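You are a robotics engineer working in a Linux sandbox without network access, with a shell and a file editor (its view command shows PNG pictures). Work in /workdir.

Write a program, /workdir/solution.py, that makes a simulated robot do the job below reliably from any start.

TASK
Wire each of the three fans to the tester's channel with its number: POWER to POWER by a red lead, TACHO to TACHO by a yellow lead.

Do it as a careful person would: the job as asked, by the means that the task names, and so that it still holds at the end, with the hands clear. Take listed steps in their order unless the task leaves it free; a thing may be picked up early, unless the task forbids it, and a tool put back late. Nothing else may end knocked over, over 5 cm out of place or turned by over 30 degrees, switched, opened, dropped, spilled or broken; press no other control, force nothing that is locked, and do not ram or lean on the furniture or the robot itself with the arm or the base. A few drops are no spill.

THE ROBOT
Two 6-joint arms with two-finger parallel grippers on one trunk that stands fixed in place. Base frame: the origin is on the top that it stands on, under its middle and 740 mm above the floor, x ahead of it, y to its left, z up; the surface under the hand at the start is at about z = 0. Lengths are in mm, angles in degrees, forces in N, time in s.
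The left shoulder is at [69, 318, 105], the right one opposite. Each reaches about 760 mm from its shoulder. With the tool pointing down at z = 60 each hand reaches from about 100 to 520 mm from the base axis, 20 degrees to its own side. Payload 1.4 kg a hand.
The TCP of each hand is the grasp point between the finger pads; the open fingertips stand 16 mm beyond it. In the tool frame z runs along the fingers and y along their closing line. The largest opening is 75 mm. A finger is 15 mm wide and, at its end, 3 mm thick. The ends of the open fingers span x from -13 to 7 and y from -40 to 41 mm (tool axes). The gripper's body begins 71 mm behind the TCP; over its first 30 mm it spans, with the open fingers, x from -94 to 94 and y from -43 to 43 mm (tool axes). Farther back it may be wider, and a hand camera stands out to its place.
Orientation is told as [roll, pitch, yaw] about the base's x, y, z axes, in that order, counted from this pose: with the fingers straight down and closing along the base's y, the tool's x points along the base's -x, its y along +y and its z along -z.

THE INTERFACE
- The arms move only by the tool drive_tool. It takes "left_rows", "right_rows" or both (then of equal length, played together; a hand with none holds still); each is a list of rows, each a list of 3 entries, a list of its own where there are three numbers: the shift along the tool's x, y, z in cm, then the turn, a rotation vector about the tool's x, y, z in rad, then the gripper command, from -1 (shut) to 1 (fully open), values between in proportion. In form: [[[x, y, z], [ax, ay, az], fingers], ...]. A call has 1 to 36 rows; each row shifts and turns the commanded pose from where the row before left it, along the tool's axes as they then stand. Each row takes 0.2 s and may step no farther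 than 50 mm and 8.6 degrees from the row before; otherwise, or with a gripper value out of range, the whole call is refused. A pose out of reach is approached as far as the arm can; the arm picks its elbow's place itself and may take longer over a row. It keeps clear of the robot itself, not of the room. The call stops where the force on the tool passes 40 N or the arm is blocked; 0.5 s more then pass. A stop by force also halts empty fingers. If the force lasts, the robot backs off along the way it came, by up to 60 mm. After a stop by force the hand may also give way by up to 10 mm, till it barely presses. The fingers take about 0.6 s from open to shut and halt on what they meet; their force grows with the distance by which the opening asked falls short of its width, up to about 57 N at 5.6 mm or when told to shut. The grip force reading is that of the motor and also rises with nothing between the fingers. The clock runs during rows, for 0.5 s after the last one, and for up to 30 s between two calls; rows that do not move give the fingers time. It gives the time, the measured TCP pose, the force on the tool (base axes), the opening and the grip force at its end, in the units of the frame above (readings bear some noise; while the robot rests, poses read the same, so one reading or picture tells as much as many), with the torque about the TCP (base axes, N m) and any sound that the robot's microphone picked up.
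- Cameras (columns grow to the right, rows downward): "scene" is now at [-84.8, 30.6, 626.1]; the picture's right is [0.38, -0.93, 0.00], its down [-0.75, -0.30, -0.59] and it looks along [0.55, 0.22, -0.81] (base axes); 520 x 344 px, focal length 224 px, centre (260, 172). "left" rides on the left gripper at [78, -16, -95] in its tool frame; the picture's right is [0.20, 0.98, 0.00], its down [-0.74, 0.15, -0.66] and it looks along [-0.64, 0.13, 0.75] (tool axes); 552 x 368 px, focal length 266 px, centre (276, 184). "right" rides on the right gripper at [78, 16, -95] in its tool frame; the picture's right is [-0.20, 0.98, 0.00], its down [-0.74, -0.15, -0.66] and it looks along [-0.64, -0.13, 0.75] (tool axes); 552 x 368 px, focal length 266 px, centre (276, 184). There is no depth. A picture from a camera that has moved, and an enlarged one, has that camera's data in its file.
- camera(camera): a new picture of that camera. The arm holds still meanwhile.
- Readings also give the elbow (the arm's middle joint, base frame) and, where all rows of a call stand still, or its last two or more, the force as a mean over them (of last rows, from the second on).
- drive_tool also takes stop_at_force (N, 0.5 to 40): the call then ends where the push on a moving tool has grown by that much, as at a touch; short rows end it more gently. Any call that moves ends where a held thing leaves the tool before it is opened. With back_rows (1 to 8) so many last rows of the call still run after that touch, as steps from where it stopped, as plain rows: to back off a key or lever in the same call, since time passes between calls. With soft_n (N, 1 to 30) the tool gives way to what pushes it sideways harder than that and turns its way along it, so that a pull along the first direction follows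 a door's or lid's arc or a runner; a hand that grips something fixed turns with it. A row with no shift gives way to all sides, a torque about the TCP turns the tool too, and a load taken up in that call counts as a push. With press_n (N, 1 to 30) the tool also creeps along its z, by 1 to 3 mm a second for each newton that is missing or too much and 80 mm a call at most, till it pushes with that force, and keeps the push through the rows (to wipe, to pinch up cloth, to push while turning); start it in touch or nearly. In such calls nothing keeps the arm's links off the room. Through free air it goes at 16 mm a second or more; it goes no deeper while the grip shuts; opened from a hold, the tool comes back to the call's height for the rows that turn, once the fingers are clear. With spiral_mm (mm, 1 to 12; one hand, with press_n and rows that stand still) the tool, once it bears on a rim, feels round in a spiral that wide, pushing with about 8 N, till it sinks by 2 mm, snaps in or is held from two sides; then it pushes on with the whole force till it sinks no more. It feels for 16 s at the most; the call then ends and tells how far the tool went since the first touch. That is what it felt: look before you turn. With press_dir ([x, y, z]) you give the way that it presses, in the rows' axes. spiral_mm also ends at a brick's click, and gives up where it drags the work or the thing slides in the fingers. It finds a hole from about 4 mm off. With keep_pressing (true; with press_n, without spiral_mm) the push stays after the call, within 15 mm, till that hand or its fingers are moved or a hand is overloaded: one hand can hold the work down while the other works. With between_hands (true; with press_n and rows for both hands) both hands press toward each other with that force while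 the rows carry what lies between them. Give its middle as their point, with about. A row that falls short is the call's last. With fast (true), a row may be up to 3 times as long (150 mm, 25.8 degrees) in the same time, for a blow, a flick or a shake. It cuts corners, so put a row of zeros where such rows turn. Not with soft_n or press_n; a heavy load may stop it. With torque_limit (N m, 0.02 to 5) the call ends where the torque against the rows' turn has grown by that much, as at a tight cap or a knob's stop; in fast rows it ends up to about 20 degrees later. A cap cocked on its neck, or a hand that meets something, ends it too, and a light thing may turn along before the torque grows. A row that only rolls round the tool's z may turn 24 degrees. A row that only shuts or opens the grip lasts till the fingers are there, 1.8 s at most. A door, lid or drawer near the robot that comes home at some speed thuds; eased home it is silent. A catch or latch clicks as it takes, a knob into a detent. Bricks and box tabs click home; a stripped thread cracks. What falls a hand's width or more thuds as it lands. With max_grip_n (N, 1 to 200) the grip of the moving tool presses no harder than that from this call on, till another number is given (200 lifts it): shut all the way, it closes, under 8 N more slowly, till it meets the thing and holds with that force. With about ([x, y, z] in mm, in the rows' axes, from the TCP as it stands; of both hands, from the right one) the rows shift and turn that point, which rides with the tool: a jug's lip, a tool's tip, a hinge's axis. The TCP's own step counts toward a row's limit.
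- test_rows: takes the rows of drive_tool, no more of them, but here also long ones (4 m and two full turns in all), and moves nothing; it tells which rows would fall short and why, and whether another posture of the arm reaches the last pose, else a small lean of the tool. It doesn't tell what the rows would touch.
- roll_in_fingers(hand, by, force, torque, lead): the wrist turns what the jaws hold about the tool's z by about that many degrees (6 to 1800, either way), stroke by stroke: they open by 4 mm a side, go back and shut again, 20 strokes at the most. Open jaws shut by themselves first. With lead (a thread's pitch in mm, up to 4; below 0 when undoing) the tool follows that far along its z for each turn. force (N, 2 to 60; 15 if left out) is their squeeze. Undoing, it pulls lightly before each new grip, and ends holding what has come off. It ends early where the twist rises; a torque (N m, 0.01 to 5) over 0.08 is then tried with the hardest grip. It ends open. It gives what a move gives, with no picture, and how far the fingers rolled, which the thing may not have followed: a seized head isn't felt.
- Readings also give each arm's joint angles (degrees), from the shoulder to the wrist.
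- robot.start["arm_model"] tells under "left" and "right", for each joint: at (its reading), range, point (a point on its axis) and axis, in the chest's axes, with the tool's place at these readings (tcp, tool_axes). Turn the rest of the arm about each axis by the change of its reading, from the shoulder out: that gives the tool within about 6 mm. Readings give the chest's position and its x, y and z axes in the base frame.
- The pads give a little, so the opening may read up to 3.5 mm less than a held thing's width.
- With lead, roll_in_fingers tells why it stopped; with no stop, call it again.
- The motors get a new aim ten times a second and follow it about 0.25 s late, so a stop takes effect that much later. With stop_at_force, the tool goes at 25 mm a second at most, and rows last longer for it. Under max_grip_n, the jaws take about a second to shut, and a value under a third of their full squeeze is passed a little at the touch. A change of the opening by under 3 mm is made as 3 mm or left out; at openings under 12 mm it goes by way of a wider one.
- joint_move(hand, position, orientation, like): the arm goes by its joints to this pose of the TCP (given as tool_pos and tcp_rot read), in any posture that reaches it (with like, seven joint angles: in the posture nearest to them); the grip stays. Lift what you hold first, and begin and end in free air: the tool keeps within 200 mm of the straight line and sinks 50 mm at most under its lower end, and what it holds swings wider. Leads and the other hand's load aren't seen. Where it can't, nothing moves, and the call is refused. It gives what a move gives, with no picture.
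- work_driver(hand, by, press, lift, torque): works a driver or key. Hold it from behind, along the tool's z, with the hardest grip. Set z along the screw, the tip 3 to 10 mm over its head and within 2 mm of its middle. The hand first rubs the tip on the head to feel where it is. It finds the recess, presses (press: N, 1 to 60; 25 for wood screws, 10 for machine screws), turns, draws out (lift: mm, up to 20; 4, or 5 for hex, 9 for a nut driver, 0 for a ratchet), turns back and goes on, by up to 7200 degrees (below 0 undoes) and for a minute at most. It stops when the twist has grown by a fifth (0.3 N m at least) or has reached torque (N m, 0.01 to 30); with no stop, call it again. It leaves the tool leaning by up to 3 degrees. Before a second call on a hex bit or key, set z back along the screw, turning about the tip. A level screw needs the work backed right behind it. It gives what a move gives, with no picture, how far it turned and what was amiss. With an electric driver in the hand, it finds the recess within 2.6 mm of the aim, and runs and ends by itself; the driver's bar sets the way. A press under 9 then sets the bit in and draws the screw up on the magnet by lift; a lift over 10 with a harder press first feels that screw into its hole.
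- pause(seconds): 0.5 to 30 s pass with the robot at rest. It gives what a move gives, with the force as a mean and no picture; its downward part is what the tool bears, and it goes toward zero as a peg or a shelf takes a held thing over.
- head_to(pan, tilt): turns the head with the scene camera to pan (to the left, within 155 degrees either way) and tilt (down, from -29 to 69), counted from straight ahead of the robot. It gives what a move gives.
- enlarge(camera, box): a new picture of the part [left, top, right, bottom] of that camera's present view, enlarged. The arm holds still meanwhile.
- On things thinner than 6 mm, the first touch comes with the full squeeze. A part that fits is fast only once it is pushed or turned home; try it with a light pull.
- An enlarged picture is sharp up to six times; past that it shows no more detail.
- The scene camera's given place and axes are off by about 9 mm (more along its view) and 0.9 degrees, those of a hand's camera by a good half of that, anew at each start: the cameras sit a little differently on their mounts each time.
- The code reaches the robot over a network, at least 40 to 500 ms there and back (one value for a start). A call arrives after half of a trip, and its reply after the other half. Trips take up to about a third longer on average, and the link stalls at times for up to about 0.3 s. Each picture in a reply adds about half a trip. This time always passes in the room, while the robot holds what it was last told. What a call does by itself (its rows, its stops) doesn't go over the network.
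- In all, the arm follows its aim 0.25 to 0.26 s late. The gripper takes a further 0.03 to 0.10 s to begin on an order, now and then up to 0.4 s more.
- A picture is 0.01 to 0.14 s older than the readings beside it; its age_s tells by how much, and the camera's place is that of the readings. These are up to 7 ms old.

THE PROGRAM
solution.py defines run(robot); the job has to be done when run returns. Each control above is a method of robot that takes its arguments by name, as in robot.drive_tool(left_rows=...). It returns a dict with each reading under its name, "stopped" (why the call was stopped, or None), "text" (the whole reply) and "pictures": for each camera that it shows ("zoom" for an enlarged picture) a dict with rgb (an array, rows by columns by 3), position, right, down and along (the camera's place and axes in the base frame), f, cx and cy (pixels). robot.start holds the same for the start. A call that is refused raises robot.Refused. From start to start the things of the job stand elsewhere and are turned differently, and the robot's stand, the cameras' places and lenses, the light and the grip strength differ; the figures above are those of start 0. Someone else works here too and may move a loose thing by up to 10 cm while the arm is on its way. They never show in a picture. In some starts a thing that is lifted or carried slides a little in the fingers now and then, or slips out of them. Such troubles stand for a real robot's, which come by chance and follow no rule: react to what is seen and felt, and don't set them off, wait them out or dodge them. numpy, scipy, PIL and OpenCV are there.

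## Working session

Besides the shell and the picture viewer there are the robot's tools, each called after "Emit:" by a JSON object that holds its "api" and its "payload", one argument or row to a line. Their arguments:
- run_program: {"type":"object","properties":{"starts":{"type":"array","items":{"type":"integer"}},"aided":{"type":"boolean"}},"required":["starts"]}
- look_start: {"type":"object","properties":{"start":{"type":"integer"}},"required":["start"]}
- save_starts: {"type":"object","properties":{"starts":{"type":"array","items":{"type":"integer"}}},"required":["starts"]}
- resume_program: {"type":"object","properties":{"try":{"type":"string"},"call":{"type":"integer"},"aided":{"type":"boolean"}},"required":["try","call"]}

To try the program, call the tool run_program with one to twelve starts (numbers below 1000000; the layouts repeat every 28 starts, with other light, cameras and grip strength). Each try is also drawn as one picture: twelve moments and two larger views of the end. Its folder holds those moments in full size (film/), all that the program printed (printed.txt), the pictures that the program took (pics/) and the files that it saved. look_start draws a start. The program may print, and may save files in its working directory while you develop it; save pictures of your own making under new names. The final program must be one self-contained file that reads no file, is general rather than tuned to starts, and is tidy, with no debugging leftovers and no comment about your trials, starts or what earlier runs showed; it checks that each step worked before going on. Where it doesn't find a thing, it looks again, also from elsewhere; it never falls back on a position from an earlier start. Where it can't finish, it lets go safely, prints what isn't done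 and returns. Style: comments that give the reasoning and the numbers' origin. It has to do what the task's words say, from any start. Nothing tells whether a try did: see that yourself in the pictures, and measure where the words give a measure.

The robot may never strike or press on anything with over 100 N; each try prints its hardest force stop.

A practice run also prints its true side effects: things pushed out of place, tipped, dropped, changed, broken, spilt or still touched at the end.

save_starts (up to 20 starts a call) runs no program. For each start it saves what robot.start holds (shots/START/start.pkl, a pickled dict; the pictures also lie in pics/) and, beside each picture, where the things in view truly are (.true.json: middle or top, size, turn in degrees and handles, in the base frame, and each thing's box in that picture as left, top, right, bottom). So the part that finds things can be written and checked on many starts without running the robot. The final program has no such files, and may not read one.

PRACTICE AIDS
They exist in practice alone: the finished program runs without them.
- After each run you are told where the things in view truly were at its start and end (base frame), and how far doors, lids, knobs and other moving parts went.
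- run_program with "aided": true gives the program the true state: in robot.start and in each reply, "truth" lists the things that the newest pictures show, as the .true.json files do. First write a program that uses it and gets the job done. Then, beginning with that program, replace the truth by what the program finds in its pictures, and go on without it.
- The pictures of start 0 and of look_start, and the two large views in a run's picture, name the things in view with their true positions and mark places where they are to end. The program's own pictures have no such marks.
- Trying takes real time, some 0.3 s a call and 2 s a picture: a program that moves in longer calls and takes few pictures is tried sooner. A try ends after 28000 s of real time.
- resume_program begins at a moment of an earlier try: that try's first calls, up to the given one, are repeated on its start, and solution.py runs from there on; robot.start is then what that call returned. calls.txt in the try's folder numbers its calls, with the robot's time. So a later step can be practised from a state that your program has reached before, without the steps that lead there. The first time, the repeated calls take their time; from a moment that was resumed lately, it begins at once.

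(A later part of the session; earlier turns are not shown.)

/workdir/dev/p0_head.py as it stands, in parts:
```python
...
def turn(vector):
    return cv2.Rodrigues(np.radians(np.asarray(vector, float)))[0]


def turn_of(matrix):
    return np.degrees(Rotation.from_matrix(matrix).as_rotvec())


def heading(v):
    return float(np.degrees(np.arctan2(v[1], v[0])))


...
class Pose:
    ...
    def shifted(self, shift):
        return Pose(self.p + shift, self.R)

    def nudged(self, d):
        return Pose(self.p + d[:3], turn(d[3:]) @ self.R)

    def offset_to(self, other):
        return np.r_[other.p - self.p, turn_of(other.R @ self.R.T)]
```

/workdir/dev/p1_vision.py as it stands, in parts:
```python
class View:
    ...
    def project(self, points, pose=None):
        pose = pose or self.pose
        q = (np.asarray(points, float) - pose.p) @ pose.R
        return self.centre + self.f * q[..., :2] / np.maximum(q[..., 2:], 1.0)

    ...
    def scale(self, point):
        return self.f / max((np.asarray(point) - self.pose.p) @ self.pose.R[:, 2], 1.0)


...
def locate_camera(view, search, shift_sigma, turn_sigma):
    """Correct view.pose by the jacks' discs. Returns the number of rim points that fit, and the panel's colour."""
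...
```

```bash
cd /workdir; cat dev/p0_head.py dev/p1_vision.py dev/t1.py dev/c2.py sheet.py
```

```text
import cv2
import numpy as np
from scipy.optimize import least_squares
from scipy.spatial.transform import Rotation

X, Y, Z = np.eye(3)

PANEL_Z = 46.0
DISC_RADIUS = 12.1
JACKS = {(row, channel, colour): np.array([x, (2 - channel) * pitch + offset, PANEL_Z])
         for row, x, pitch in (("tester", 0.0, 98.2), ("fan", 138.6, 133.0))
         for channel in (1, 2, 3)
         for colour, offset in (("red", 25.6), ("yellow", -25.6))}
BODY_HALF = np.array([13.5, 7.0, 7.0])
BODY_ROUNDING = 2.2
PIN = {"red": (10.0, 2.75), "yellow": (14.0, 1.75)}
RELIEF_LENGTH = 11.0


def unit(v):
    v = np.asarray(v, float)
    return v / np.linalg.norm(v, axis=-1, keepdims=True)


def turn(vector):
    return cv2.Rodrigues(np.radians(np.asarray(vector, float)))[0]


def turn_of(matrix):
    return np.degrees(Rotation.from_matrix(matrix).as_rotvec())


def heading(v):
    return float(np.degrees(np.arctan2(v[1], v[0])))


def wrap(angle):
    return (angle + 180) % 360 - 180


class Pose:
    def __init__(self, p, R):
        self.p, self.R = np.array(p, float), R

    def __matmul__(self, other):
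        return Pose(self.p + self.R @ other.p, self.R @ other.R)

    def __call__(self, points):
        return np.asarray(points, float) @ self.R.T + self.p

    def inverse(self):
        return Pose(-self.R.T @ self.p, self.R.T)

    def shifted(self, shift):
        return Pose(self.p + shift, self.R)

    def nudged(self, d):
        return Pose(self.p + d[:3], turn(d[3:]) @ self.R)

    def offset_to(self, other):
        return np.r_[other.p - self.p, turn_of(other.R @ self.R.T)]


class View:
    def __init__(self, picture, pose, gains=1.0):
        self.rgb = picture["rgb"].astype(np.float32) * np.float32(gains)
        self.f = picture["f"]
        self.centre = np.array([picture["cx"], picture["cy"]]) - 0.5
        self.size = np.array(self.rgb.shape[1::-1])
        self.pose = pose
        r, g, b = cv2.split(cv2.GaussianBlur(self.rgb, (0, 0), 0.7))
        self.tint = {"red": r - 1.4 * g + 0.4 * b, "yellow": 0.25 * r + 0.75 * g - b - 0.6 * np.maximum(g - r, 0),
                     "green": g - 0.7 * r - 0.3 * b}
        self.mask = {"red": (self.tint["red"] > 0.22 * r + 5) & (g - b < 0.35 * (r - g)),
                     "yellow": (self.tint["yellow"] > 0.3 * g + 6) & (r > 0.92 * g) & (r < 1.6 * g),
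                     "green": self.tint["green"] > 0.12 * g + 2}
        self.light = (r + g + b) / 3

    def project(self, points, pose=None):
        pose = pose or self.pose
        q = (np.asarray(points, float) - pose.p) @ pose.R
        return self.centre + self.f * q[..., :2] / np.maximum(q[..., 2:], 1.0)

    def rays(self, uv, pose=None):
        uv = np.asarray(uv, float)
        d = np.concatenate([(uv - self.centre) / self.f, np.ones(uv.shape[:-1] + (1,))], -1)
        return d @ (pose or self.pose).R.T

    def on_plane(self, uv, z, pose=None):
        pose = pose or self.pose
        d = self.rays(uv, pose)
        return pose.p + d * ((z - pose.p[2]) / np.minimum(d[..., 2:], -1e-3))

    def inside(self, uv, margin=0):
        return np.all((uv >= margin) & (uv <= self.size - 1 - margin), -1)

    def scale(self, point):
        return self.f / max((np.asarray(point) - self.pose.p) @ self.pose.R[:, 2], 1.0)


def sample(image, uv):
    uv = np.asarray(uv, np.float32)
    grid = uv.reshape(-1, uv.shape[-2], 2) if uv.ndim > 1 else uv.reshape(1, 1, 2)
    out = cv2.remap(image.astype(np.float32), grid, None, cv2.INTER_LINEAR)
    return out.reshape(uv.shape[:-1] + image.shape[2:])


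def falling_edges(image, inner, outer, allowed):
    steps = np.linspace(0, 1, 41)
    uv = inner[:, None] + (outer - inner)[:, None] * steps[:, None]
    profile = sample(image, uv)
    drop = np.maximum(profile[:, :-2] - profile[:, 2:], 0)
    peak = np.argmax(drop * allowed(uv[:, 1:-1]), 1)
    rows, index = np.arange(len(peak)), np.arange(drop.shape[1])
    weight = np.maximum(drop - 0.5 * drop[rows, peak][:, None], 0)
    gaps = np.cumsum(weight == 0, 1)
    weight = weight * (gaps == gaps[rows, peak][:, None])
    at = ((weight * index).sum(1) / (weight.sum(1) + 1e-9) + 1) / 40
    found = (drop * allowed(uv[:, 1:-1]))[rows, peak] > 0
    return inner + (outer - inner) * at[:, None], found & (at > 0.08) & (at < 0.92)


def plane_grid(low, high, z, step):
    xs, ys = np.arange(low[0], high[0], step), np.arange(low[1], high[1], step)
    return np.stack(np.broadcast_arrays(xs[:, None], ys[None], z), -1)


def disc_scores(view, grid, step):
    uv = view.project(grid)
    n = int(20 / step)
    radius = np.hypot(*np.mgrid[-n:n + 1, -n:n + 1]) * step
    disc, ring = radius < DISC_RADIUS - 1, (radius > DISC_RADIUS + 2) & (radius < DISC_RADIUS + 7)
    kernel = (disc / disc.sum() - ring / ring.sum()).astype(np.float32)
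    return {colour: np.maximum(cv2.filter2D(sample(view.mask[colour], uv), -1, kernel), 0)
            for colour in PIN}


def disc_edges(view, reach):
    angles = np.linspace(0, 2 * np.pi, 48, endpoint=False)
    spokes = np.c_[np.cos(angles), np.sin(angles), 0 * angles]
    edges, centres, whites = [], [], []
    for (_, _, colour), jack in JACKS.items():
        pixel = 1 / view.scale(jack)
        if not view.inside(view.project(jack), -DISC_RADIUS / pixel) or pixel > 4 or pixel < 0.02:
            continue
        span = min(reach + 3 * pixel, 8.0)
        inner, outer = (view.project(jack + spokes * (DISC_RADIUS + d)) for d in (-span, span))
        uv, found = falling_edges(view.tint[colour], inner, outer, lambda uv: 1.0)
        skip = unit(outer - inner) * (2.5 + 0.3 / pixel)
        within, beyond = (sample(view.tint[colour], uv + s) for s in (-skip, skip))
        bright_in, bright_out = (sample(view.light, uv + s) for s in (-skip, skip))
        found &= view.inside(uv + skip) & view.inside(uv - skip) & (within > 0.15 * bright_in + 5)
        found &= (np.abs(beyond) < 0.35 * within) & (bright_out > 0.95 * bright_in)
        if found.sum() >= 10:
            edges.append(uv[found])
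            centres.append(np.tile(jack, (found.sum(), 1)))
            whites.append(sample(view.rgb, uv + 2 * skip)[found])
    return [np.vstack(a) for a in (edges, centres, whites)] if edges else None


def locate_camera(view, search, shift_sigma, turn_sigma):
    """Correct view.pose by the jacks' discs. Returns the number of rim points that fit, and the panel's colour."""
    guess = start = view.pose
    if search:
        step, n = 2.0, int(search / 2)
        low = np.array([-80.0, -240.0])
        scores = disc_scores(view, plane_grid(low, (220, 240), PANEL_Z, step), step)
        total = 0
        for (_, _, colour), jack in JACKS.items():
            i, j = np.round((jack[:2] - low) / step).astype(int)
            total = total + scores[colour][i - n:i + n + 1, j - n:j + n + 1]
        total = cv2.GaussianBlur(total, (0, 0), 1.5)
        if total.max() < 0.2:
            return 0, None
        best = np.array(np.unravel_index(total.argmax(), total.shape)) - n
        view.pose = guess.shifted(np.r_[-best * step, 0])
    d = guess.offset_to(view.pose)
    sigma = np.repeat([shift_sigma, turn_sigma], 3)
    for reach in (6.0, 4.0, 2.0, 1.0):
        seen = disc_edges(view, reach)
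        if seen is None:
            view.pose = start
            return 0, None
        uv, centres, whites = seen
        noise = 0.05 + 0.4 * np.linalg.norm(centres - view.pose.p, axis=1) / view.f

        def misfit(d):
            miss = np.linalg.norm(view.on_plane(uv, PANEL_Z, guess.nudged(d)) - centres, axis=1) - DISC_RADIUS
            return miss / noise

        d = least_squares(lambda d: np.r_[softened(misfit(d), 1.5 * reach), d / sigma], d, method="lm",
                          diff_step=None, max_nfev=100).x
        view.pose = guess.nudged(d)
    good = np.abs(misfit(d)) < 2.5
    return int(good.sum()), np.median(whites, 0)


def softened(residuals, scale):
    return scale * np.sign(residuals) * np.sqrt(np.log1p((residuals / scale) ** 2))
exec(open('p0_head.py').read()); exec(open('p1_vision.py').read())
import pickle,time
L=pickle.load(open('../runs/005_start0/log.pkl','rb'))
ST=Pose([275.7,192.9,0],np.eye(3))
def given(p): return Pose(p['position'],Rotation.from_matrix(np.array([p['right'],p['down'],p['along']]).T).as_matrix())
V=[]
for i,p in enumerate(L[:14]):
    g=ST.inverse()@given(p); v=View(p,g); t=time.time()
    n,w=locate_camera(v,30,10,3)
    uv,c,_=disc_edges(v,1)
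    r=np.linalg.norm(v.on_plane(uv,46)-c,axis=1)-DISC_RADIUS
    print(i,n,len(uv),w.round(),g.offset_to(v.pose).round(1),r.mean().round(2),r.std().round(2),round(time.time()-t,2))
    V.append((v,uv,c))
keys=list(JACKS)
def res(x):
    rad,half,pt,pf,row,dz,dy=x[:7]; out=[]
    for k,(v,uv,c) in enumerate(V):
        P=v.pose.nudged(x[7+6*k:13+6*k]); fan=c[:,0]>50
        ch=np.round(c[:,1]/np.where(fan,133,98.2)); s=np.sign(c[:,1]-ch*np.where(fan,133,98.2))
        cc=np.c_[fan*row,ch*np.where(fan,pf,pt)+s*half+fan*dy,46+fan*dz]
        d=v.rays(uv,P); Q=P.p+d*((cc[:,2]-P.p[2])/d[:,2])[:,None]
        out.append((np.linalg.norm(Q-cc,axis=1)-rad)/(0.05+.4*np.linalg.norm(cc-P.p,axis=1)/v.f))
    return np.concatenate(out+[[(pf-135)*100]])
s=least_squares(res,np.r_[12.1,25.6,98.2,133,138.6,0,0,np.zeros(6*len(V))],loss='cauchy',max_nfev=30); print(s.x[:7].round(2),s.fun.std())
from kin import *
from scipy.optimize import least_squares
from scipy import ndimage as ndi
import json
TJ=np.array([[0,c*98.2+s*25.6,46.] for c in (1,0,-1) for s in (1,-1)]); FJ=np.array([[138.6,c*133+s*25.6,46.5] for c in (1,0,-1) for s in (1,-1)])
J=np.vstack([TJ,FJ])
def M(p): return np.array([p['right'],p['down'],p['along']])
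def proj(p,P):
    Q=(P-p['position'])@M(p).T
    return np.stack([p['cx']-.5+p['f']*Q[...,0]/Q[...,2],p['cy']-.5+p['f']*Q[...,1]/Q[...,2]],-1)
def samp(im,uv): return cv2.remap(im,uv[...,0].astype('f4'),uv[...,1].astype('f4'),cv2.INTER_LINEAR)
out=[];tiles=[]
for i in range(28):
    d=pickle.load(open(f'../shots/{i}/start.pkl','rb')); p=d['pictures']['scene']
    xs=np.arange(50,700,2.); ys=np.arange(-700,700,2.)
    XX,YY=np.meshgrid(xs,ys,indexing='ij')
    o=samp(p['rgb'].astype('f4'),proj(p,np.stack([XX,YY,XX*0+46],-1)))+1
    R,G,B=o[...,0],o[...,1],o[...,2]
    red=np.clip((R-G)/(R+20)*2-0.3,0,1)*(G<1.6*B); yel=np.clip((np.minimum(R,G)-B)/(G+20)*2-0.5,0,1)*(R>0.9*G)
    k=cv2.getStructuringElement(cv2.MORPH_ELLIPSE,(11,11)).astype('f4'); k/=k.sum()
    K=cv2.getStructuringElement(cv2.MORPH_ELLIPSE,(21,21)).astype('f4'); K[3:18,3:18]*=1-cv2.getStructuringElement(cv2.MORPH_ELLIPSE,(15,15)); K=-K/K.sum(); K[5:16,5:16]+=k
    maps=[cv2.filter2D(m.astype('f4'),-1,K) for m in (red,yel)]
    res=[]
    for idx in (range(12),range(6),range(6,12)):
        best=(0,)
        for yaw in (np.arange(-90,91,1.) if not res else res[0][1]+np.arange(-4,4.1,.5)):
            Q=J@rot(Z,yaw).T/2
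            s=sum(np.roll(maps[j%2],(-int(round(Q[j,0])),-int(round(Q[j,1]))),(0,1)) for j in idx)
            if res: s=s*(np.hypot(XX-res[0][2],YY-res[0][3])<30)
            a=np.unravel_index(s.argmax(),s.shape)
            if s[a]>best[0]: best=(s[a],yaw,xs[a[0]],ys[a[1]])
        res.append(best)
    _,yaw,x,y=res[0]; A=rot(Z,yaw)
    h='left' if np.hypot(x-60,y-300)<np.hypot(x-60,y+300) else 'right'
    print(i,np.round(res[0],1),np.round(np.array(res[2][1:])-res[1][1:],1),h,(A.T@(BASE[h]-[x,y,0]))[:2].round(0))
    out.append((x,y,yaw))
pickle.dump(out,open('stations.pkl','wb'))
import matplotlib
import sys,glob
from PIL import Image, ImageDraw
def sheet(fs,out,cols=3,sc=1.0):
    w,h=int(552*sc),int(368*sc)
    W=Image.new('RGB',(w*cols,h*((len(fs)+cols-1)//cols)))
    for i,f in enumerate(fs):
        im=Image.open(f).convert('RGB')
        k=min(w/im.width,h/im.height); im=im.resize((int(im.width*k),int(im.height*k)),Image.LANCZOS)
        ImageDraw.Draw(im).text((3,3),f.split('/')[-1],fill=(255,255,255))
        W.paste(im,((i%cols)*w,(i//cols)*h))
    W.save(out)
if __name__=='__main__':
    d=glob.glob(f'/workdir/runs/{int(sys.argv[1]):03d}_*')[0]
    fs=sorted(glob.glob(d+'/pics/*.png'),key=lambda f:int(f.split('/')[-1].split('_')[0]))
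    fs=[f for f in fs if '/000_' not in f]
    print(len(fs))
    a=int(sys.argv[2]) if len(sys.argv)>2 else 0; b=int(sys.argv[3]) if len(sys.argv)>3 else 999
    cols=int(sys.argv[4]) if len(sys.argv)>4 else 3; sc=float(sys.argv[5]) if len(sys.argv)>5 else 1.0
    sheet(fs[a:b],'/workdir/view/a.png',cols,sc)
```

View /workdir/start0/pics/000_scene.png

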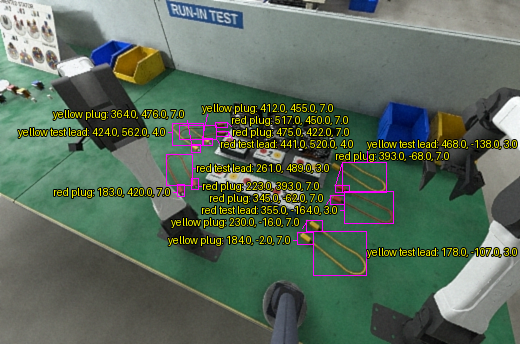

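```bash
cd /workdir; python sheet.py 8 0 99 4 0.8; ls runs/008_start0/pics | head -50; cat runs/008_start0/printed.txt | cut -c1-330
```

```text
15
000_left.json
000_left.png
000_right.json
000_right.png
000_scene.json
000_scene.png
018_zoom.json
018_zoom.png
020_zoom.json
020_zoom.png
023_zoom.json
023_zoom.png
025_zoom.json
025_zoom.png
027_zoom.json
027_zoom.png
029_zoom.json
029_zoom.png
032_zoom.json
032_zoom.png
034_zoom.json
034_zoom.png
036_zoom.json
036_zoom.png
038_zoom.json
038_zoom.png
041_zoom.json
041_zoom.png
043_zoom.json
043_zoom.png
044_left.json
044_left.png
045_right.json
045_right.png
046_zoom.json
046_zoom.png
 to [ 300. -400.  200.] err [-0.6  1.3  0. ] [ 0.3  0.4 -0.1] m13 1.8 [299.4, -398.7, 200.0] [0.3, -19.6, -0.2] F [5.5, -0.7, 3.0] w 74.9 0.1 [-23.8, -8.1, 0.0, 94.5, 75.7, 82.0, -22.4]  
 to [250. 350. 200.] err [1.2 1.2 0.8] [ 0.5 -0.3  0.1] m10 4.7 [251.2, 351.2, 200.8] [0.5, -20.3, -0.1] F [0.7, 2.2, 3.3] w 74.9 0.0 [-16.0, -21.9, 0.0, 104.3, 77.9, 84.9, -15.1]  
 to [227.4 -22.7 120. ] err [-2.1  1.1  1. ] [-0.4  0.1  0.1] m7 8.7 [225.3, -21.6, 121.0] [0.1, -0.4, -112.9] F [-2.9, 8.7, -3.0] w 36.0 0.0 [67.6, 26.7, 0.0, 72.3, 80.7, 89.8, -45.2]  
 to [227.4 -22.7  35. ] err [-1.1 -0.2  2.2] [-0.3  0.   0.2] m26 10.0 [226.3, -22.9, 37.2] [0.1, -0.3, -112.8] F [1.5, -1.5, 1.4] w 36.0 0.1 [67.6, 28.6, 0.0, 88.7, 62.4, 89.8, -45.2]  
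 to [227.4 -22.7  14. ] err [-1.  -0.7  3.8] [-0.3  0.   0.2] m30 11.3 [226.4, -23.4, 17.8] [0.1, -0.3, -112.8] F [0.7, -3.2, 3.4] w 36.0 0.1 [67.6, 29.8, 0.0, 91.4, 58.5, 89.9, -45.2]  
grip -1 13.8 [227.5, -24.8, 17.9] [0.7, -0.5, -113.0] F [0.6, -3.2, 2.1] w 13.4 16.4 [67.7, 29.7, 0.0, 91.5, 57.9, 90.2, -45.3]  
 to [227.4 -22.7 100. ] err [-0.4 -0.  -4.2] [ 0.4 -0.1 -0.1] m12 15.1 [227.0, -22.7, 95.8] [-0.1, 0.4, -113.1] F [-0.4, 0.8, -2.4] w 13.4 16.7 [67.7, 27.5, 0.0, 77.0, 75.8, 90.2, -45.4]  
 to [345. 150. 110.] err [-2.1 -1.2 -0.7] [ 0.2  0.3 -0.3] m44 19.0 [342.9, 148.8, 109.3] [0.2, -29.7, -0.4] F [4.1, -4.5, 1.9] w 13.4 16.4 [32.3, -4.5, 0.0, 114.2, 44.6, 105.3, 28.4]  
 to [ 335. -110.  150.] err [ 0.5 -1.1  0.3] [-0.2  0.  -0.4] m25 22.3 [335.5, -111.1, 150.3] [0.0, -34.8, 89.6] F [3.8, 2.2, 2.1] w 74.9 0.0 [25.3, 2.3, 0.0, 98.3, 62.6, 59.0, -59.6]  
 to [ 335. -110.   75.] err [-0.4 -0.1  1. ] [-0.1 -0.2 -0.3] m42 23.6 [334.6, -110.1, 76.0] [-0.3, -34.9, 89.9] F [0.6, 1.3, 1.8] w 74.9 0.1 [25.5, 3.6, 0.0, 113.9, 45.4, 59.1, -59.5]  
 to [337.8 150.   78.2] err [-0.8  1.4 -0.7] [ 0.1  0.3 -0.1] m51 24.7 [337.0, 151.4, 77.5] [0.1, -29.7, -0.1] F [2.8, -2.0, 1.4] w 13.4 16.8 [32.6, -4.6, 0.0, 121.6, 37.4, 105.6, 29.0]  
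 to [337.8 150.   38.2] err [-0.8 -0.2  1.9] [-0.2 -0.1 -0.2] m47 25.9 [337.0, 149.8, 40.1] [-0.2, -30.1, -0.1] F [2.1, -1.0, 2.2] w 13.4 16.0 [32.9, -2.1, 0.0, 128.4, 27.7, 105.6, 29.1]  
grip -1 27.3 [336.4, 150.4, 38.5] [0.0, -29.9, -0.1] F [-0.7, 0.2, -0.1] w 13.7 6.8 [32.8, -2.0, 0.0, 128.6, 27.6, 105.6, 29.1]  
   truth [('y', [330.0, 150.0, 26.0], -3.0, 62)]
 to [325.8 150.   38.2] err [ 7.3 -0.6  2.8] [-0.2 -1.3  0.3] m45 29.1 [333.1, 149.4, 41.0] [-0.2, -31.3, 0.4] F [4.7, -0.8, 1.0] w 13.7 7.8 [33.8, -3.6, 0.0, 129.8, 27.0, 106.8, 30.1]  
   truth [('y', [328.0, 150.0, 28.0], -2.0, 60)]
 to [314.9 150.   44.6] err [13.5 -1.5  4.8] [-0.4 -3.1  0.7] m44 31.0 [328.4, 148.5, 49.4] [-0.5, -33.1, 1.0] F [3.5, 0.8, -0.5] w 13.9 6.4 [35.1, -6.2, 0.0, 130.7, 27.3, 108.3, 31.3]  
   truth [('y', [325.0, 149.0, 35.0], -1.0, 51)]
 to [304.8 150.   49.7] err [15.3 -1.2  6.3] [-0.3 -4.1  0.8] m45 32.8 [320.1, 148.8, 56.0] [-0.4, -32.1, 1.0] F [0.8, -0.2, -3.4] w 13.9 7.0 [35.8, -7.6, 0.0, 129.9, 30.7, 108.2, 32.3]  
   truth [('y', [320.0, 149.0, 39.0], 0.0, 34)]
 to [300.9 150.   52.4] err [13.1 -2.3  5.1] [-0.2 -3.9  0.6] m48 34.2 [314.0, 147.7, 57.5] [-0.2, -25.9, 0.7] F [-0.3, 1.6, -1.9] w 13.9 6.2 [34.5, -4.4, 0.0, 125.1, 37.6, 104.4, 32.4]  
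   truth [('y', [316.0, 148.0, 40.0], 0.0, 23)]
 to [296.6 150.   54.1] err [16.8 -1.7  4.1] [-0.2 -4.6  0.7] m42 35.6 [313.4, 148.3, 58.2] [-0.2, -20.6, 0.8] F [-0.3, 1.4, -2.3] w 13.9 6.4 [32.7, -0.9, 0.0, 120.6, 42.8, 101.0, 31.7]  
   truth [('y', [316.0, 148.0, 40.0], 0.0, 22)]
 to [292.3 150.   54.8] err [20.4 -1.7  3.8] [-0.3 -5.5  0.3] m36 37.0 [312.7, 148.3, 58.6] [-0.3, -15.5, 0.4] F [-1.3, 4.6, -2.8] w 13.9 6.1 [31.0, 2.6, 0.0, 116.3, 47.6, 97.8, 30.5]  
   truth [('y', [316.0, 148.0, 40.0], 0.0, 23)]
 to [284.6 150.   54.9] err [26.3 -2.   4.1] [-0.2 -6.8  0.7] m35 38.6 [310.9, 148.0, 59.0] [-0.3, -14.8, 0.8] F [3.1, 2.9, 0.0] w 13.9 6.1 [31.0, 2.9, 0.0, 115.9, 48.5, 97.5, 31.0]  
   truth [('y', [315.0, 148.0, 40.0], 0.0, 19)]
 to [276.6 150.   54.9] err [29.5 -3.3  5. ] [-0.3 -6.9  0.8] m35 40.2 [306.1, 146.7, 59.9] [-0.4, -14.9, 0.9] F [6.3, 0.8, 1.0] w 13.9 6.1 [31.7, 1.9, 0.0, 116.7, 48.4, 97.6, 31.7]  
   truth [('y', [314.0, 146.0, 40.0], 0.0, 10)]
grip -1 41.9 [306.2, 146.9, 59.8] [-0.4, -14.9, 0.7] F [6.4, 0.6, 1.6] w 13.0 56.9 [31.7, 2.0, 0.0, 116.7, 48.4, 97.6, 31.5]  
   truth [('y', [314.0, 147.0, 40.0], 0.0, 10)]
 to [326.6 150.   54.9] err [ 0.1  0.2 -1.3] [ 0.2 -0.6  0. ] m34 43.3 [326.7, 150.2, 53.6] [0.2, -8.6, 0.0] F [-5.5, 2.2, -2.4] w 13.0 56.8 [27.8, 10.8, 0.0, 108.3, 53.4, 94.2, 27.6]  
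   truth [('y', [329.0, 149.0, 33.0], -1.0, 17)]
 to [326.6 150.  104.9] err [-1.7  1.6 -3.6] [ 0.6  0.1 -0. ] m23 44.7 [324.9, 151.6, 101.3] [0.6, -7.9, -0.1] F [0.1, -1.1, -2.7] w 13.0 56.8 [27.8, 9.3, 0.0, 99.1, 65.0, 94.2, 27.4]  
   truth [('y', [327.0, 151.0, 80.0], -1.0, 18)]
   truth [('r', [345.0, -62.0, 7.0], -87.0, 90), ('r', [393.0, -68.0, 7.0], -81.0, 90), ('y', [256.0, 26.0, 10.0], 19.0, 73), ('y', [327.0, 151.0, 81.0], -1.0, 18)]
```

View /workdir/view/a.png

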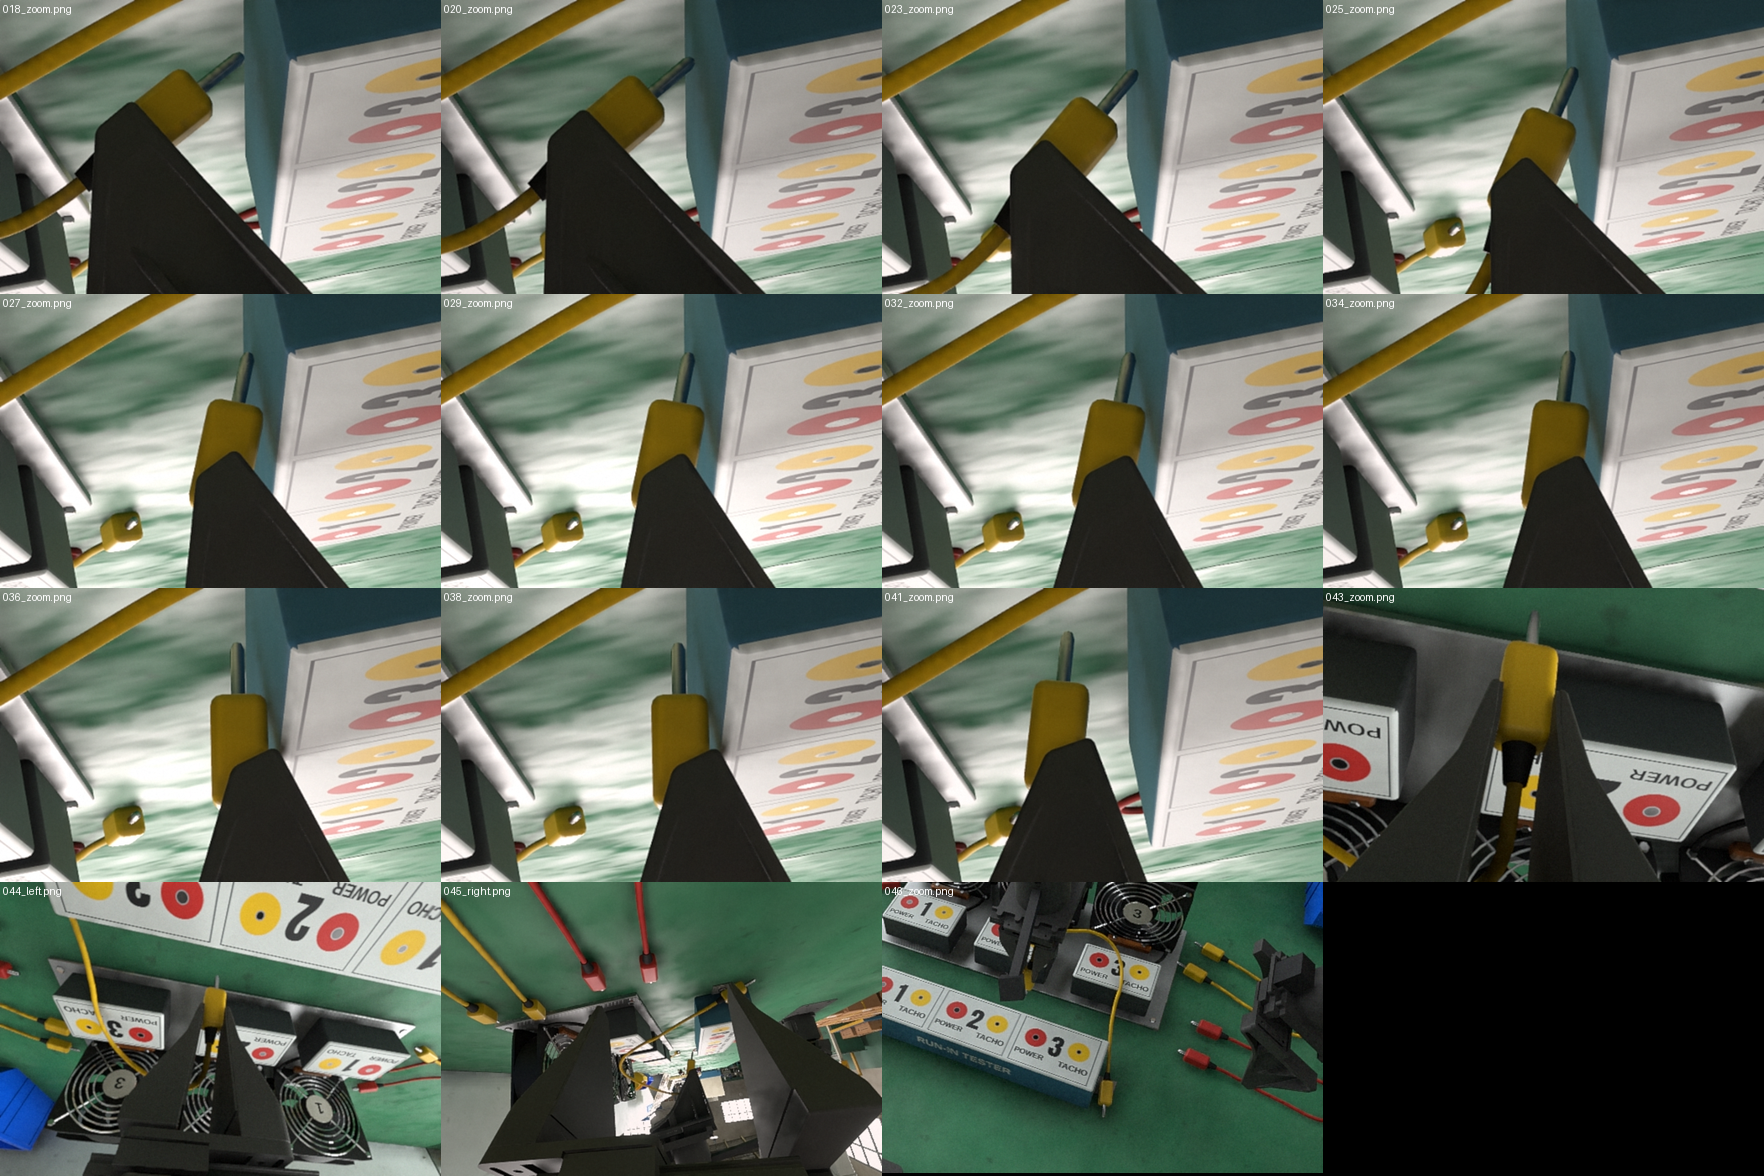

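View /workdir/runs/008_start0/pics/043_zoom.png

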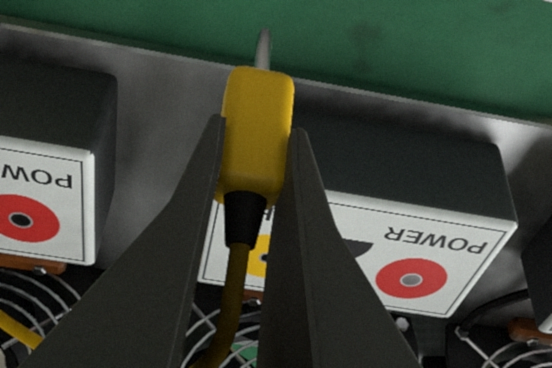

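```bash
cd /workdir; cat runs/008_start0/calls.txt | cut -c1-200 | tail -12; cat runs/008_start0/pics/043_zoom.json; python - <<'E'
import pickle
d=pickle.load(open('shots/0/start.pkl','rb'))
print(d.keys()); print(d['text'])
E
```

```text
28 38.8 s enlarge
29 40.2 s drive_tool
30 40.4 s enlarge
31 41.9 s drive_tool
32 42.1 s enlarge
33 43.3 s drive_tool
34 43.5 s enlarge
35 44.7 s drive_tool
36 44.9 s enlarge
37 45.2 s camera
38 45.5 s camera
39 45.8 s enlarge
{"position": [234.5, 135.1, 184.4], "right": [-0.202, 0.9793, -0.0171], "down": [0.641, 0.1454, 0.7536], "along": [0.7405, 0.1413, -0.6571], "f": 680.5, "cx": 276.0, "cy": 199.3, "age_s": 0.035}dict_keys(['stopped', 'text', 'clock', 'left_tool_pos', 'left_tcp_rot', 'left_wrist_force', 'left_ft_torque', 'left_width', 'left_grip_force', 'left_joint angles', 'left_elbow', 'right_tool_pos', 'right_tcp_rot', 'right_wrist_force', 'right_ft_torque', 'right_width', 'right_grip_force', 'right_joint angles', 'right_elbow', 'chest position', 'chest axes', 'head pan, tilt', 'pictures', 'arm_model'])
clock: 0.0
left_tool_pos: [190.5, 630.5, 108.4]
left_tcp_rot: [1.2, -0.6, 0.2]
left_wrist_force: [0.2, 0.1, 0.1]
left_ft_torque: [0.03, -0.03, 0.02]
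left_width: 74.9
left_grip_force: 0.0
left_joint angles: [-62.2, 21.3, 0.0, 82.9, 74.5, 90.0, -62.0]
left_elbow: [114.0, 403.0, 350.9]
right_tool_pos: [399.5, -296.3, 116.8]
right_tcp_rot: [0.3, 1.5, 0.0]
right_wrist_force: [0.6, 0.6, -0.7]
right_ft_torque: [0.01, -0.03, 0.02]
right_width: 74.9
right_grip_force: 0.2
right_joint angles: [0.4, 26.5, 0.0, 73.9, 81.0, 89.7, 0.4]
right_elbow: [198.0, -299.0, 341.1]
chest position: [-0.1, 0.0, 105.0]
chest axes: [[1.0, 0.0, 0.0], [0.0, 1.0, 0.0], [0.0, 0.0, 1.0]]
head pan, tilt: [22.1, 53.6]
```

```bash
cd /workdir/dev; cat > t2.py <<'E'
exec(open('p0_head.py').read()); exec(open('p1_vision.py').read())
import pickle,time
L=pickle.load(open('../runs/008_start0/log.pkl','rb'))
def given(p): return Pose(p['position'],Rotation.from_matrix(np.array([p['right'],p['down'],p['along']]).T).as_matrix())
p=L[10]; im=cv2.resize(p['rgb'][20:260,220:400],None,fx=4,fy=4,interpolation=cv2.INTER_CUBIC)
p=L[11]; im2=cv2.resize(p['rgb'][20:260,170:350],None,fx=4,fy=4,interpolation=cv2.INTER_CUBIC)
cv2.imwrite('../view/a.png',np.hstack([im,im2])[...,::-1])
print(L[10]['f'],L[10]['truth'])
E
python t2.py
```

```text
1884.5 [{'name': 'red test lead', 'centre': [261.0, 489.0, 3.0], 'corners': [[235.0, 411.0, 7.0], [310.0, 528.0, 2.0], [283.0, 550.0, 2.0], [196.0, 438.0, 7.0]], 'top_z': 7.0}, {'name': 'red plug', 'centre': [183.0, 420.0, 7.0], 'size': [14.0, 14.0, 48.0], 'yaw': -115.0, 'tilt': 90, 'foot_top_z': [0.0, 14.0]}, {'name': 'red plug', 'centre': [223.0, 393.0, 7.0], 'size': [14.0, 14.0, 48.0], 'yaw': -114.0, 'tilt': 90, 'foot_top_z': [0.0, 14.0]}, {'name': 'red test lead', 'centre': [355.0, -164.0, 3.0], 'corners': [[362.0, -229.0, 2.0], [390.0, -90.0, 7.0], [342.0, -83.0, 7.0], [329.0, -222.0, 2.0]], 'top_z': 7.0}, {'name': 'red plug',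 'centre': [345.0, -62.0, 7.0], 'size': [14.0, 14.0, 48.0], 'yaw': -87.0, 'tilt': 90, 'foot_top_z': [0.0, 14.0]}, {'name': 'red plug', 'centre': [393.0, -68.0, 7.0], 'size': [14.0, 14.0, 48.0], 'yaw': -81.0, 'tilt': 90, 'foot_top_z': [0.0, 14.0]}, {'name': 'red test lead', 'centre': [441.0, 520.0, 4.0], 'corners': [[463.0, 441.0, 7.0], [505.0, 467.0, 7.0], [424.0, 581.0, 4.0], [393.0, 565.0, 2.0]], 'top_z': 7.0}, {'name': 'red plug', 'centre': [475.0, 422.0, 7.0], 'size': [14.0, 14.0, 48.0], 'yaw': -154.0, 'tilt': 90, 'foot_top_z': [0.0, 14.0]}, {'name': 'red plug', 'centre': [517.0, 450.0, 7.0], 'size': [14.0, 14.0, 48.0], 'yaw': -96.0, 'tilt': 90, 'foot_top_z': [0.0, 14.0]}, {'name': 'yellow test lead', 'centre': [373.0, 79.0, 52.0], 'corners': [[411.0, 46.0, 53.0], [433.0, 85.0, 62.0], [336.0, 149.0, 56.0], [278.0, 32.0, 17.0]], 'top_z': 74.0}, {'name': 'yellow plug', 'centre': [256.0, 26.0, 10.0], 'size': [14.0, 14.0, 52.0], 'yaw': 13.0, 'tilt': 73, 'foot_top_z': [-4.0, 24.0]}, {'name': 'yellow plug', 'centre': [329.0, 149.0, 33.0], 'size': [14.0, 14.0, 52.0], 'yaw': -1.0, 'tilt': 17, 'foot_top_z': [6.0, 60.0]}, {'name': 'yellow test lead', 'centre': [424.0, 562.0, 4.0], 'corners': [[420.0, 477.0, 7.0], [462.0, 613.0, 2.0], [428.0, 628.0, 4.0], [372.0, 499.0, 8.0]], 'top_z': 8.0}, {'name': 'yellow plug', 'centre': [364.0, 476.0, 7.0], 'size': [14.0, 14.0, 52.0], 'yaw': -108.0, 'tilt': 89, 'foot_top_z': [0.0, 15.0]}, {'name': 'yellow plug', 'centre': [412.0, 455.0, 7.0], 'size': [14.0, 14.0, 52.0], 'yaw': -38.0, 'tilt': 90, 'foot_top_z': [0.0, 14.0]}, {'name': 'yellow test lead', 'centre': [468.0, -138.0, 3.0], 'corners': [[467.0, -201.0, 2.0], [515.0, -70.0, 7.0], [470.0, -55.0, 7.0], [434.0, -188.0, 2.0]], 'top_z': 7.0}]
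```

View /workdir/view/a.png

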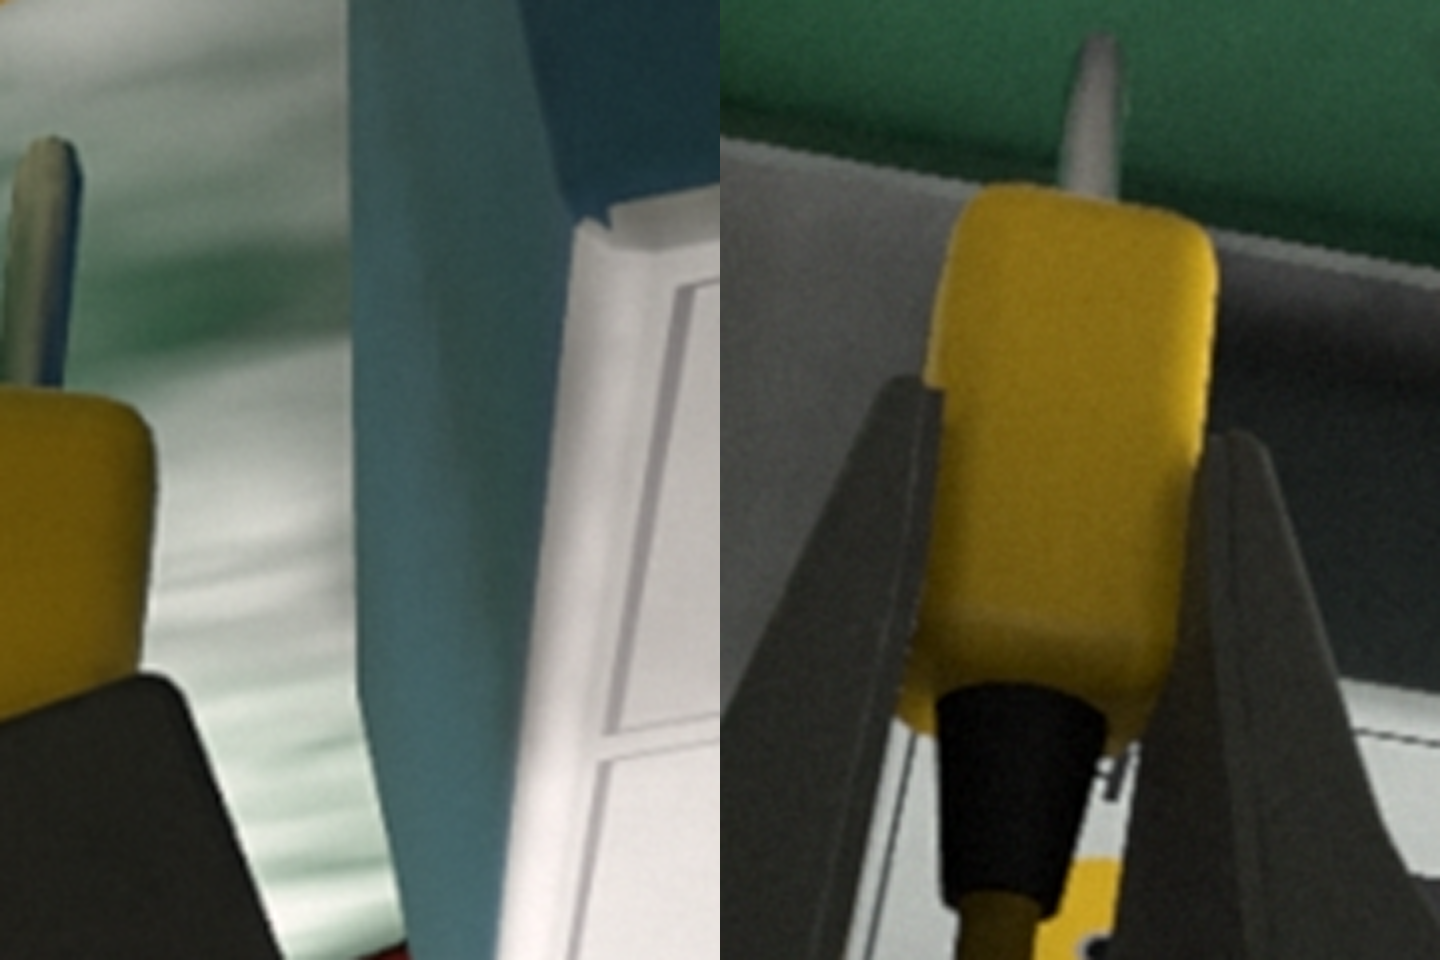

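```bash
cd /workdir/dev; cat > p2_arm.py <<'E'


DOWN = np.diag([-1.0, 1.0, -1.0])
ARM_BASE = {"left": np.array([60.0, 300.0, 105.0]), "right": np.array([60.0, -300.0, 105.0])}
SHOULDER, UPPER_ARM, FOREARM, FOREARM_BEND, WRIST = 20.0, 264.0, 252.2, 13.76, 74.0
WRIST_TO_TCP = np.array([44.0, 0.0, 166.3])
JOINT_RANGE = np.array([[-140, -88, 20, -88, -88, -118], [140, 118, 175, 88, 88, 118]])
FULL_OPENING = 75.0


def tool_axes(yaw, tilt=0.0):
    return turn(Z * yaw) @ turn(-Y * tilt) @ DOWN


def forward(side, q):
    swing = turn(Z * q[0])
    slopes = np.radians([q[1], q[1] + q[2] - FOREARM_BEND, q[1] + q[2] + q[3]])
    links = np.c_[np.sin(slopes), 0 * slopes, np.cos(slopes)] * [[UPPER_ARM], [FOREARM], [WRIST]]
    joints = ARM_BASE[side] + np.cumsum(np.vstack([SHOULDER * X, links]), 0) @ swing.T
    axes = swing @ turn(Y * (q[1] + q[2] + q[3])) @ turn(X * q[4]) @ turn(Z * q[5])
    return Pose(joints[-1] + axes @ WRIST_TO_TCP, axes), joints


def inverse(side, pose):
    wrist = pose(-WRIST_TO_TCP) - ARM_BASE[side]
    swing = heading(wrist)
    m = turn(-Z * swing) @ pose.R
    slope = (np.degrees(np.arctan2(m[0, 2], m[2, 2])) + 45) % 360 - 45
    r = np.hypot(*wrist[:2]) - SHOULDER - WRIST * np.sin(np.radians(slope))
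    z = wrist[2] - WRIST * np.cos(np.radians(slope))
    cosine = (r * r + z * z - UPPER_ARM ** 2 - FOREARM ** 2) / (2 * UPPER_ARM * FOREARM)
    if abs(cosine) > 1:
        return None
    bend = np.arccos(cosine)
    lift = np.degrees(np.arctan2(r, z) - np.arctan2(FOREARM * np.sin(bend), UPPER_ARM + FOREARM * cosine))
    elbow = np.degrees(bend) + FOREARM_BEND
    return np.array([swing, lift, elbow, slope - lift - elbow, np.degrees(np.arcsin(np.clip(-m[1, 2], -1, 1))),
                     np.degrees(np.arctan2(m[1, 0], m[1, 1]))])


def slack(side, pose):
    q = inverse(side, pose)
    return -99.0 if q is None else float(min((q - JOINT_RANGE[0]).min(), (JOINT_RANGE[1] - q).min()))


def straight(start, goal, step=30.0):
    d = start.offset_to(goal)
    n = int(np.ceil(max(np.linalg.norm(d[:3]) / step, np.linalg.norm(d[3:]) / min(7.0, step), 1)))
    return [start.nudged(d * i / n) for i in range(1, n + 1)]


def by_joints(side, start, goal):
    q0, q1 = inverse(side, start), inverse(side, goal)
    if q0 is None or q1 is None:
        return straight(start, goal)
    coarse = [start] + [forward(side, q0 + (q1 - q0) * s)[0] for s in np.linspace(0, 1, 11)[1:]]
    steps = np.abs([a.offset_to(b) for a, b in zip(coarse, coarse[1:])]).reshape(-1, 2, 3)
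    n = int(np.ceil(10 * (np.linalg.norm(steps, axis=2) / [35.0, 7.0]).max())) + 1
    return [forward(side, q0 + (q1 - q0) * i / n)[0] for i in range(1, n + 1)]


def picture_pose(picture):
    axes = np.array([picture["right"], picture["down"], picture["along"]], float).T
    return Pose(picture["position"], Rotation.from_matrix(axes).as_matrix())


class Arm:
    def __init__(self, rig, side):
        self.rig, self.side = rig, side
        self.aim = self.pose
        self.opening = FULL_OPENING
        picture = rig.robot.start["pictures"][side]
        self.mount = self.pose.inverse() @ picture_pose(picture)
        self.lens = View(picture, self.mount)

    def reading(self, name):
        return self.rig.reply[f"{self.side}_{name}"]

    @property
    def pose(self):
        angles = Rotation.from_euler("xyz", self.reading("tcp_rot"), degrees=True)
        return Pose(self.reading("tool_pos"), angles.as_matrix() @ DOWN)

    def follow(self, poses, **options):
        for first in range(0, len(poses), 36):
            rows = []
            for pose in poses[first:first + 36]:
                step = self.aim.inverse() @ pose
                rows.append([(step.p / 10).tolist(), np.radians(turn_of(step.R)).tolist(),
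                             2 * self.opening / FULL_OPENING - 1])
                self.aim = pose
            self.rig.reply = self.rig.robot.drive_tool(**{self.side + "_rows": rows}, **options)
            if self.rig.reply["stopped"]:
                self.aim = self.pose
                return False
        return True

    def go(self, goal, step=30.0, **options):
        return self.follow(straight(self.aim, goal, step), **options)

    def swing(self, goal):
        return self.follow(by_joints(self.side, self.aim, goal))

    def grip(self, opening, force=None):
        self.opening = opening
        self.follow([self.aim], **({"max_grip_n": force} if force else {}))
        return self.reading("width")

    def look(self, point=None, span=None):
        """point in tool frame"""
        picture = self.rig.picture(self.side, self.lens, point, span)
        return View(picture, self.pose @ self.mount)


class Rig:
    def __init__(self, robot):
        self.robot, self.reply = robot, robot.start
        self.arms = {side: Arm(self, side) for side in ARM_BASE}

    def picture(self, camera, lens, point, span):
        if point is None:
            return self.robot.camera(camera=camera)["pictures"][camera]
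        half = lens.size / 2 * np.clip(span * lens.scale(point) / lens.size[0], 1 / 6, 1)
        middle = np.clip(lens.project(point), half, lens.size - half)
        box = np.r_[middle - half, middle + half].round().astype(int).tolist()
        return self.robot.enlarge(camera=camera, box=box)["pictures"]["zoom"]
E
cat > spy.py <<'E'


import pickle as _pickle, time as _time
class Spy:
    "development only: logs calls and pictures"
    def __init__(s,robot):
        s._r=robot; s.start=robot.start; s.Refused=robot.Refused; s.log=[]; s.n=0; s.last=robot.start; s.quiet=False
    def __getattr__(s,name):
        f=getattr(s._r,name)
        def call(**kw):
            o=f(**kw); s.n+=1
            if o.get('pictures'):
                for k,p in o['pictures'].items():
                    p=dict(p); p.update(cam=kw.get('camera',k),truth=o.get('truth'),n=s.n,r={k:v for k,v in s.last.items() if k not in('pictures','text','arm_model','truth')})
                    s.log.append(p)
                    if not s.quiet: print(f'  [{s.n}] pic {len(s.log)-1} {p["cam"]}')
            if 'left_tool_pos' in o:
                s.last=o
                h='right' if 'right_rows' in kw or kw.get('hand')=='right' else 'left'
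                extra=[l for l in o['text'].split('\n') if l.split(':')[0] not in o and l.strip()]+[f'{k}={o[k]}' for k in o if k not in s.start and k!='truth']
                if not s.quiet or extra or o['stopped']: print(f'  [{s.n}] {name[:5]} {h[0]} t{o["clock"]} {o[h+"_tool_pos"]} {o[h+"_tcp_rot"]} F{o[h+"_wrist_force"]} w{o[h+"_width"]} g{o[h+"_grip_force"]}',{k:v for k,v in kw.items() if 'rows' not in k} or '',o['stopped'] or '',extra or '')
            return o
        return call
    def save(s): _pickle.dump(s.log,open('log.pkl','wb'))
    def plugs(s,near=None,r=60):
        T=s.log[-1]['truth'] or []
        return [(t['name'][0],t['centre'],t.get('yaw'),t.get('tilt')) for t in T if 'plug' in t['name'] and (near is None or np.linalg.norm(np.array(t['centre'])-near)<r)]
E
cat > e6.py <<'E'
def run(robot):
    spy=Spy(robot); rig=Rig(spy); L,R=rig.arms['left'],rig.arms['right']
    L.opening=0; L.aim=Pose([326.6,150,104.9],tool_axes(0,8)); R.aim=Pose([335,-110,75],tool_axes(90,35))
    try:
        R.go(R.aim.shifted([0,-30,100]))
        # close-ups of lying plugs, camera straight above
        for P,yaw in (([393,-68,7],0),([393,-68,7],90),([470,-45,7],0)):
            A=tool_axes(yaw,-15); goal=Pose([0,0,0],A); c=np.array([-5,10,75.])
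            R.swing(Pose(np.array(P)-A@c,A)); print(slack('right',R.aim))
            R.look(R.pose.inverse()(P),90); print(spy.plugs(P))
        R.swing(Pose([335,-150,150],tool_axes(90,35)))
        ST=Pose([275.7,192.9,0],np.eye(3)); jack=JACKS['tester',2,'yellow']
        hold=Pose([8,0,30],turn(Y*25))
        goal=ST@Pose(jack+[0,0,14+25],tool_axes(0,0))@hold.inverse()
        L.go(L.aim.shifted([0,0,25])); L.go(goal)
        L.look([0,0,10],70); print(spy.plugs(goal.p))
        v=L.look(); v.pose=ST.inverse()@v.pose; g=v.pose; print(locate_camera(v,30,10,3),g.offset_to(v.pose).round(1))
        spy.joint_move(hand='left',position=(goal.p+[0,0,10]).tolist(),orientation=Rotation.from_matrix(goal.R@DOWN).as_euler('xyz',degrees=True).tolist(),like=L.reading('joint angles'))
    finally: spy.save()
E
cat > mk.sh <<'E'
#!/bin/sh
cd /workdir/dev; cat p[0-9]_*.py spy.py $1 > ../solution.py
E
chmod +x mk.sh; ./mk.sh e6.py; python - <<'E'
exec(open('/workdir/solution.py').read())
p=Pose([300,100,80],tool_axes(30,20)); q=inverse('left',p); print(q,forward('left',q)[0].offset_to(p))
E
```

```text
[-42.52356889   6.68452145 106.73646348  60.34105501 -19.04027371
 -71.47643307] [ 0.00000000e+00 -2.84217094e-14  2.84217094e-14  1.29419246e-14
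  1.41206851e-14 -3.98490274e-15]
```

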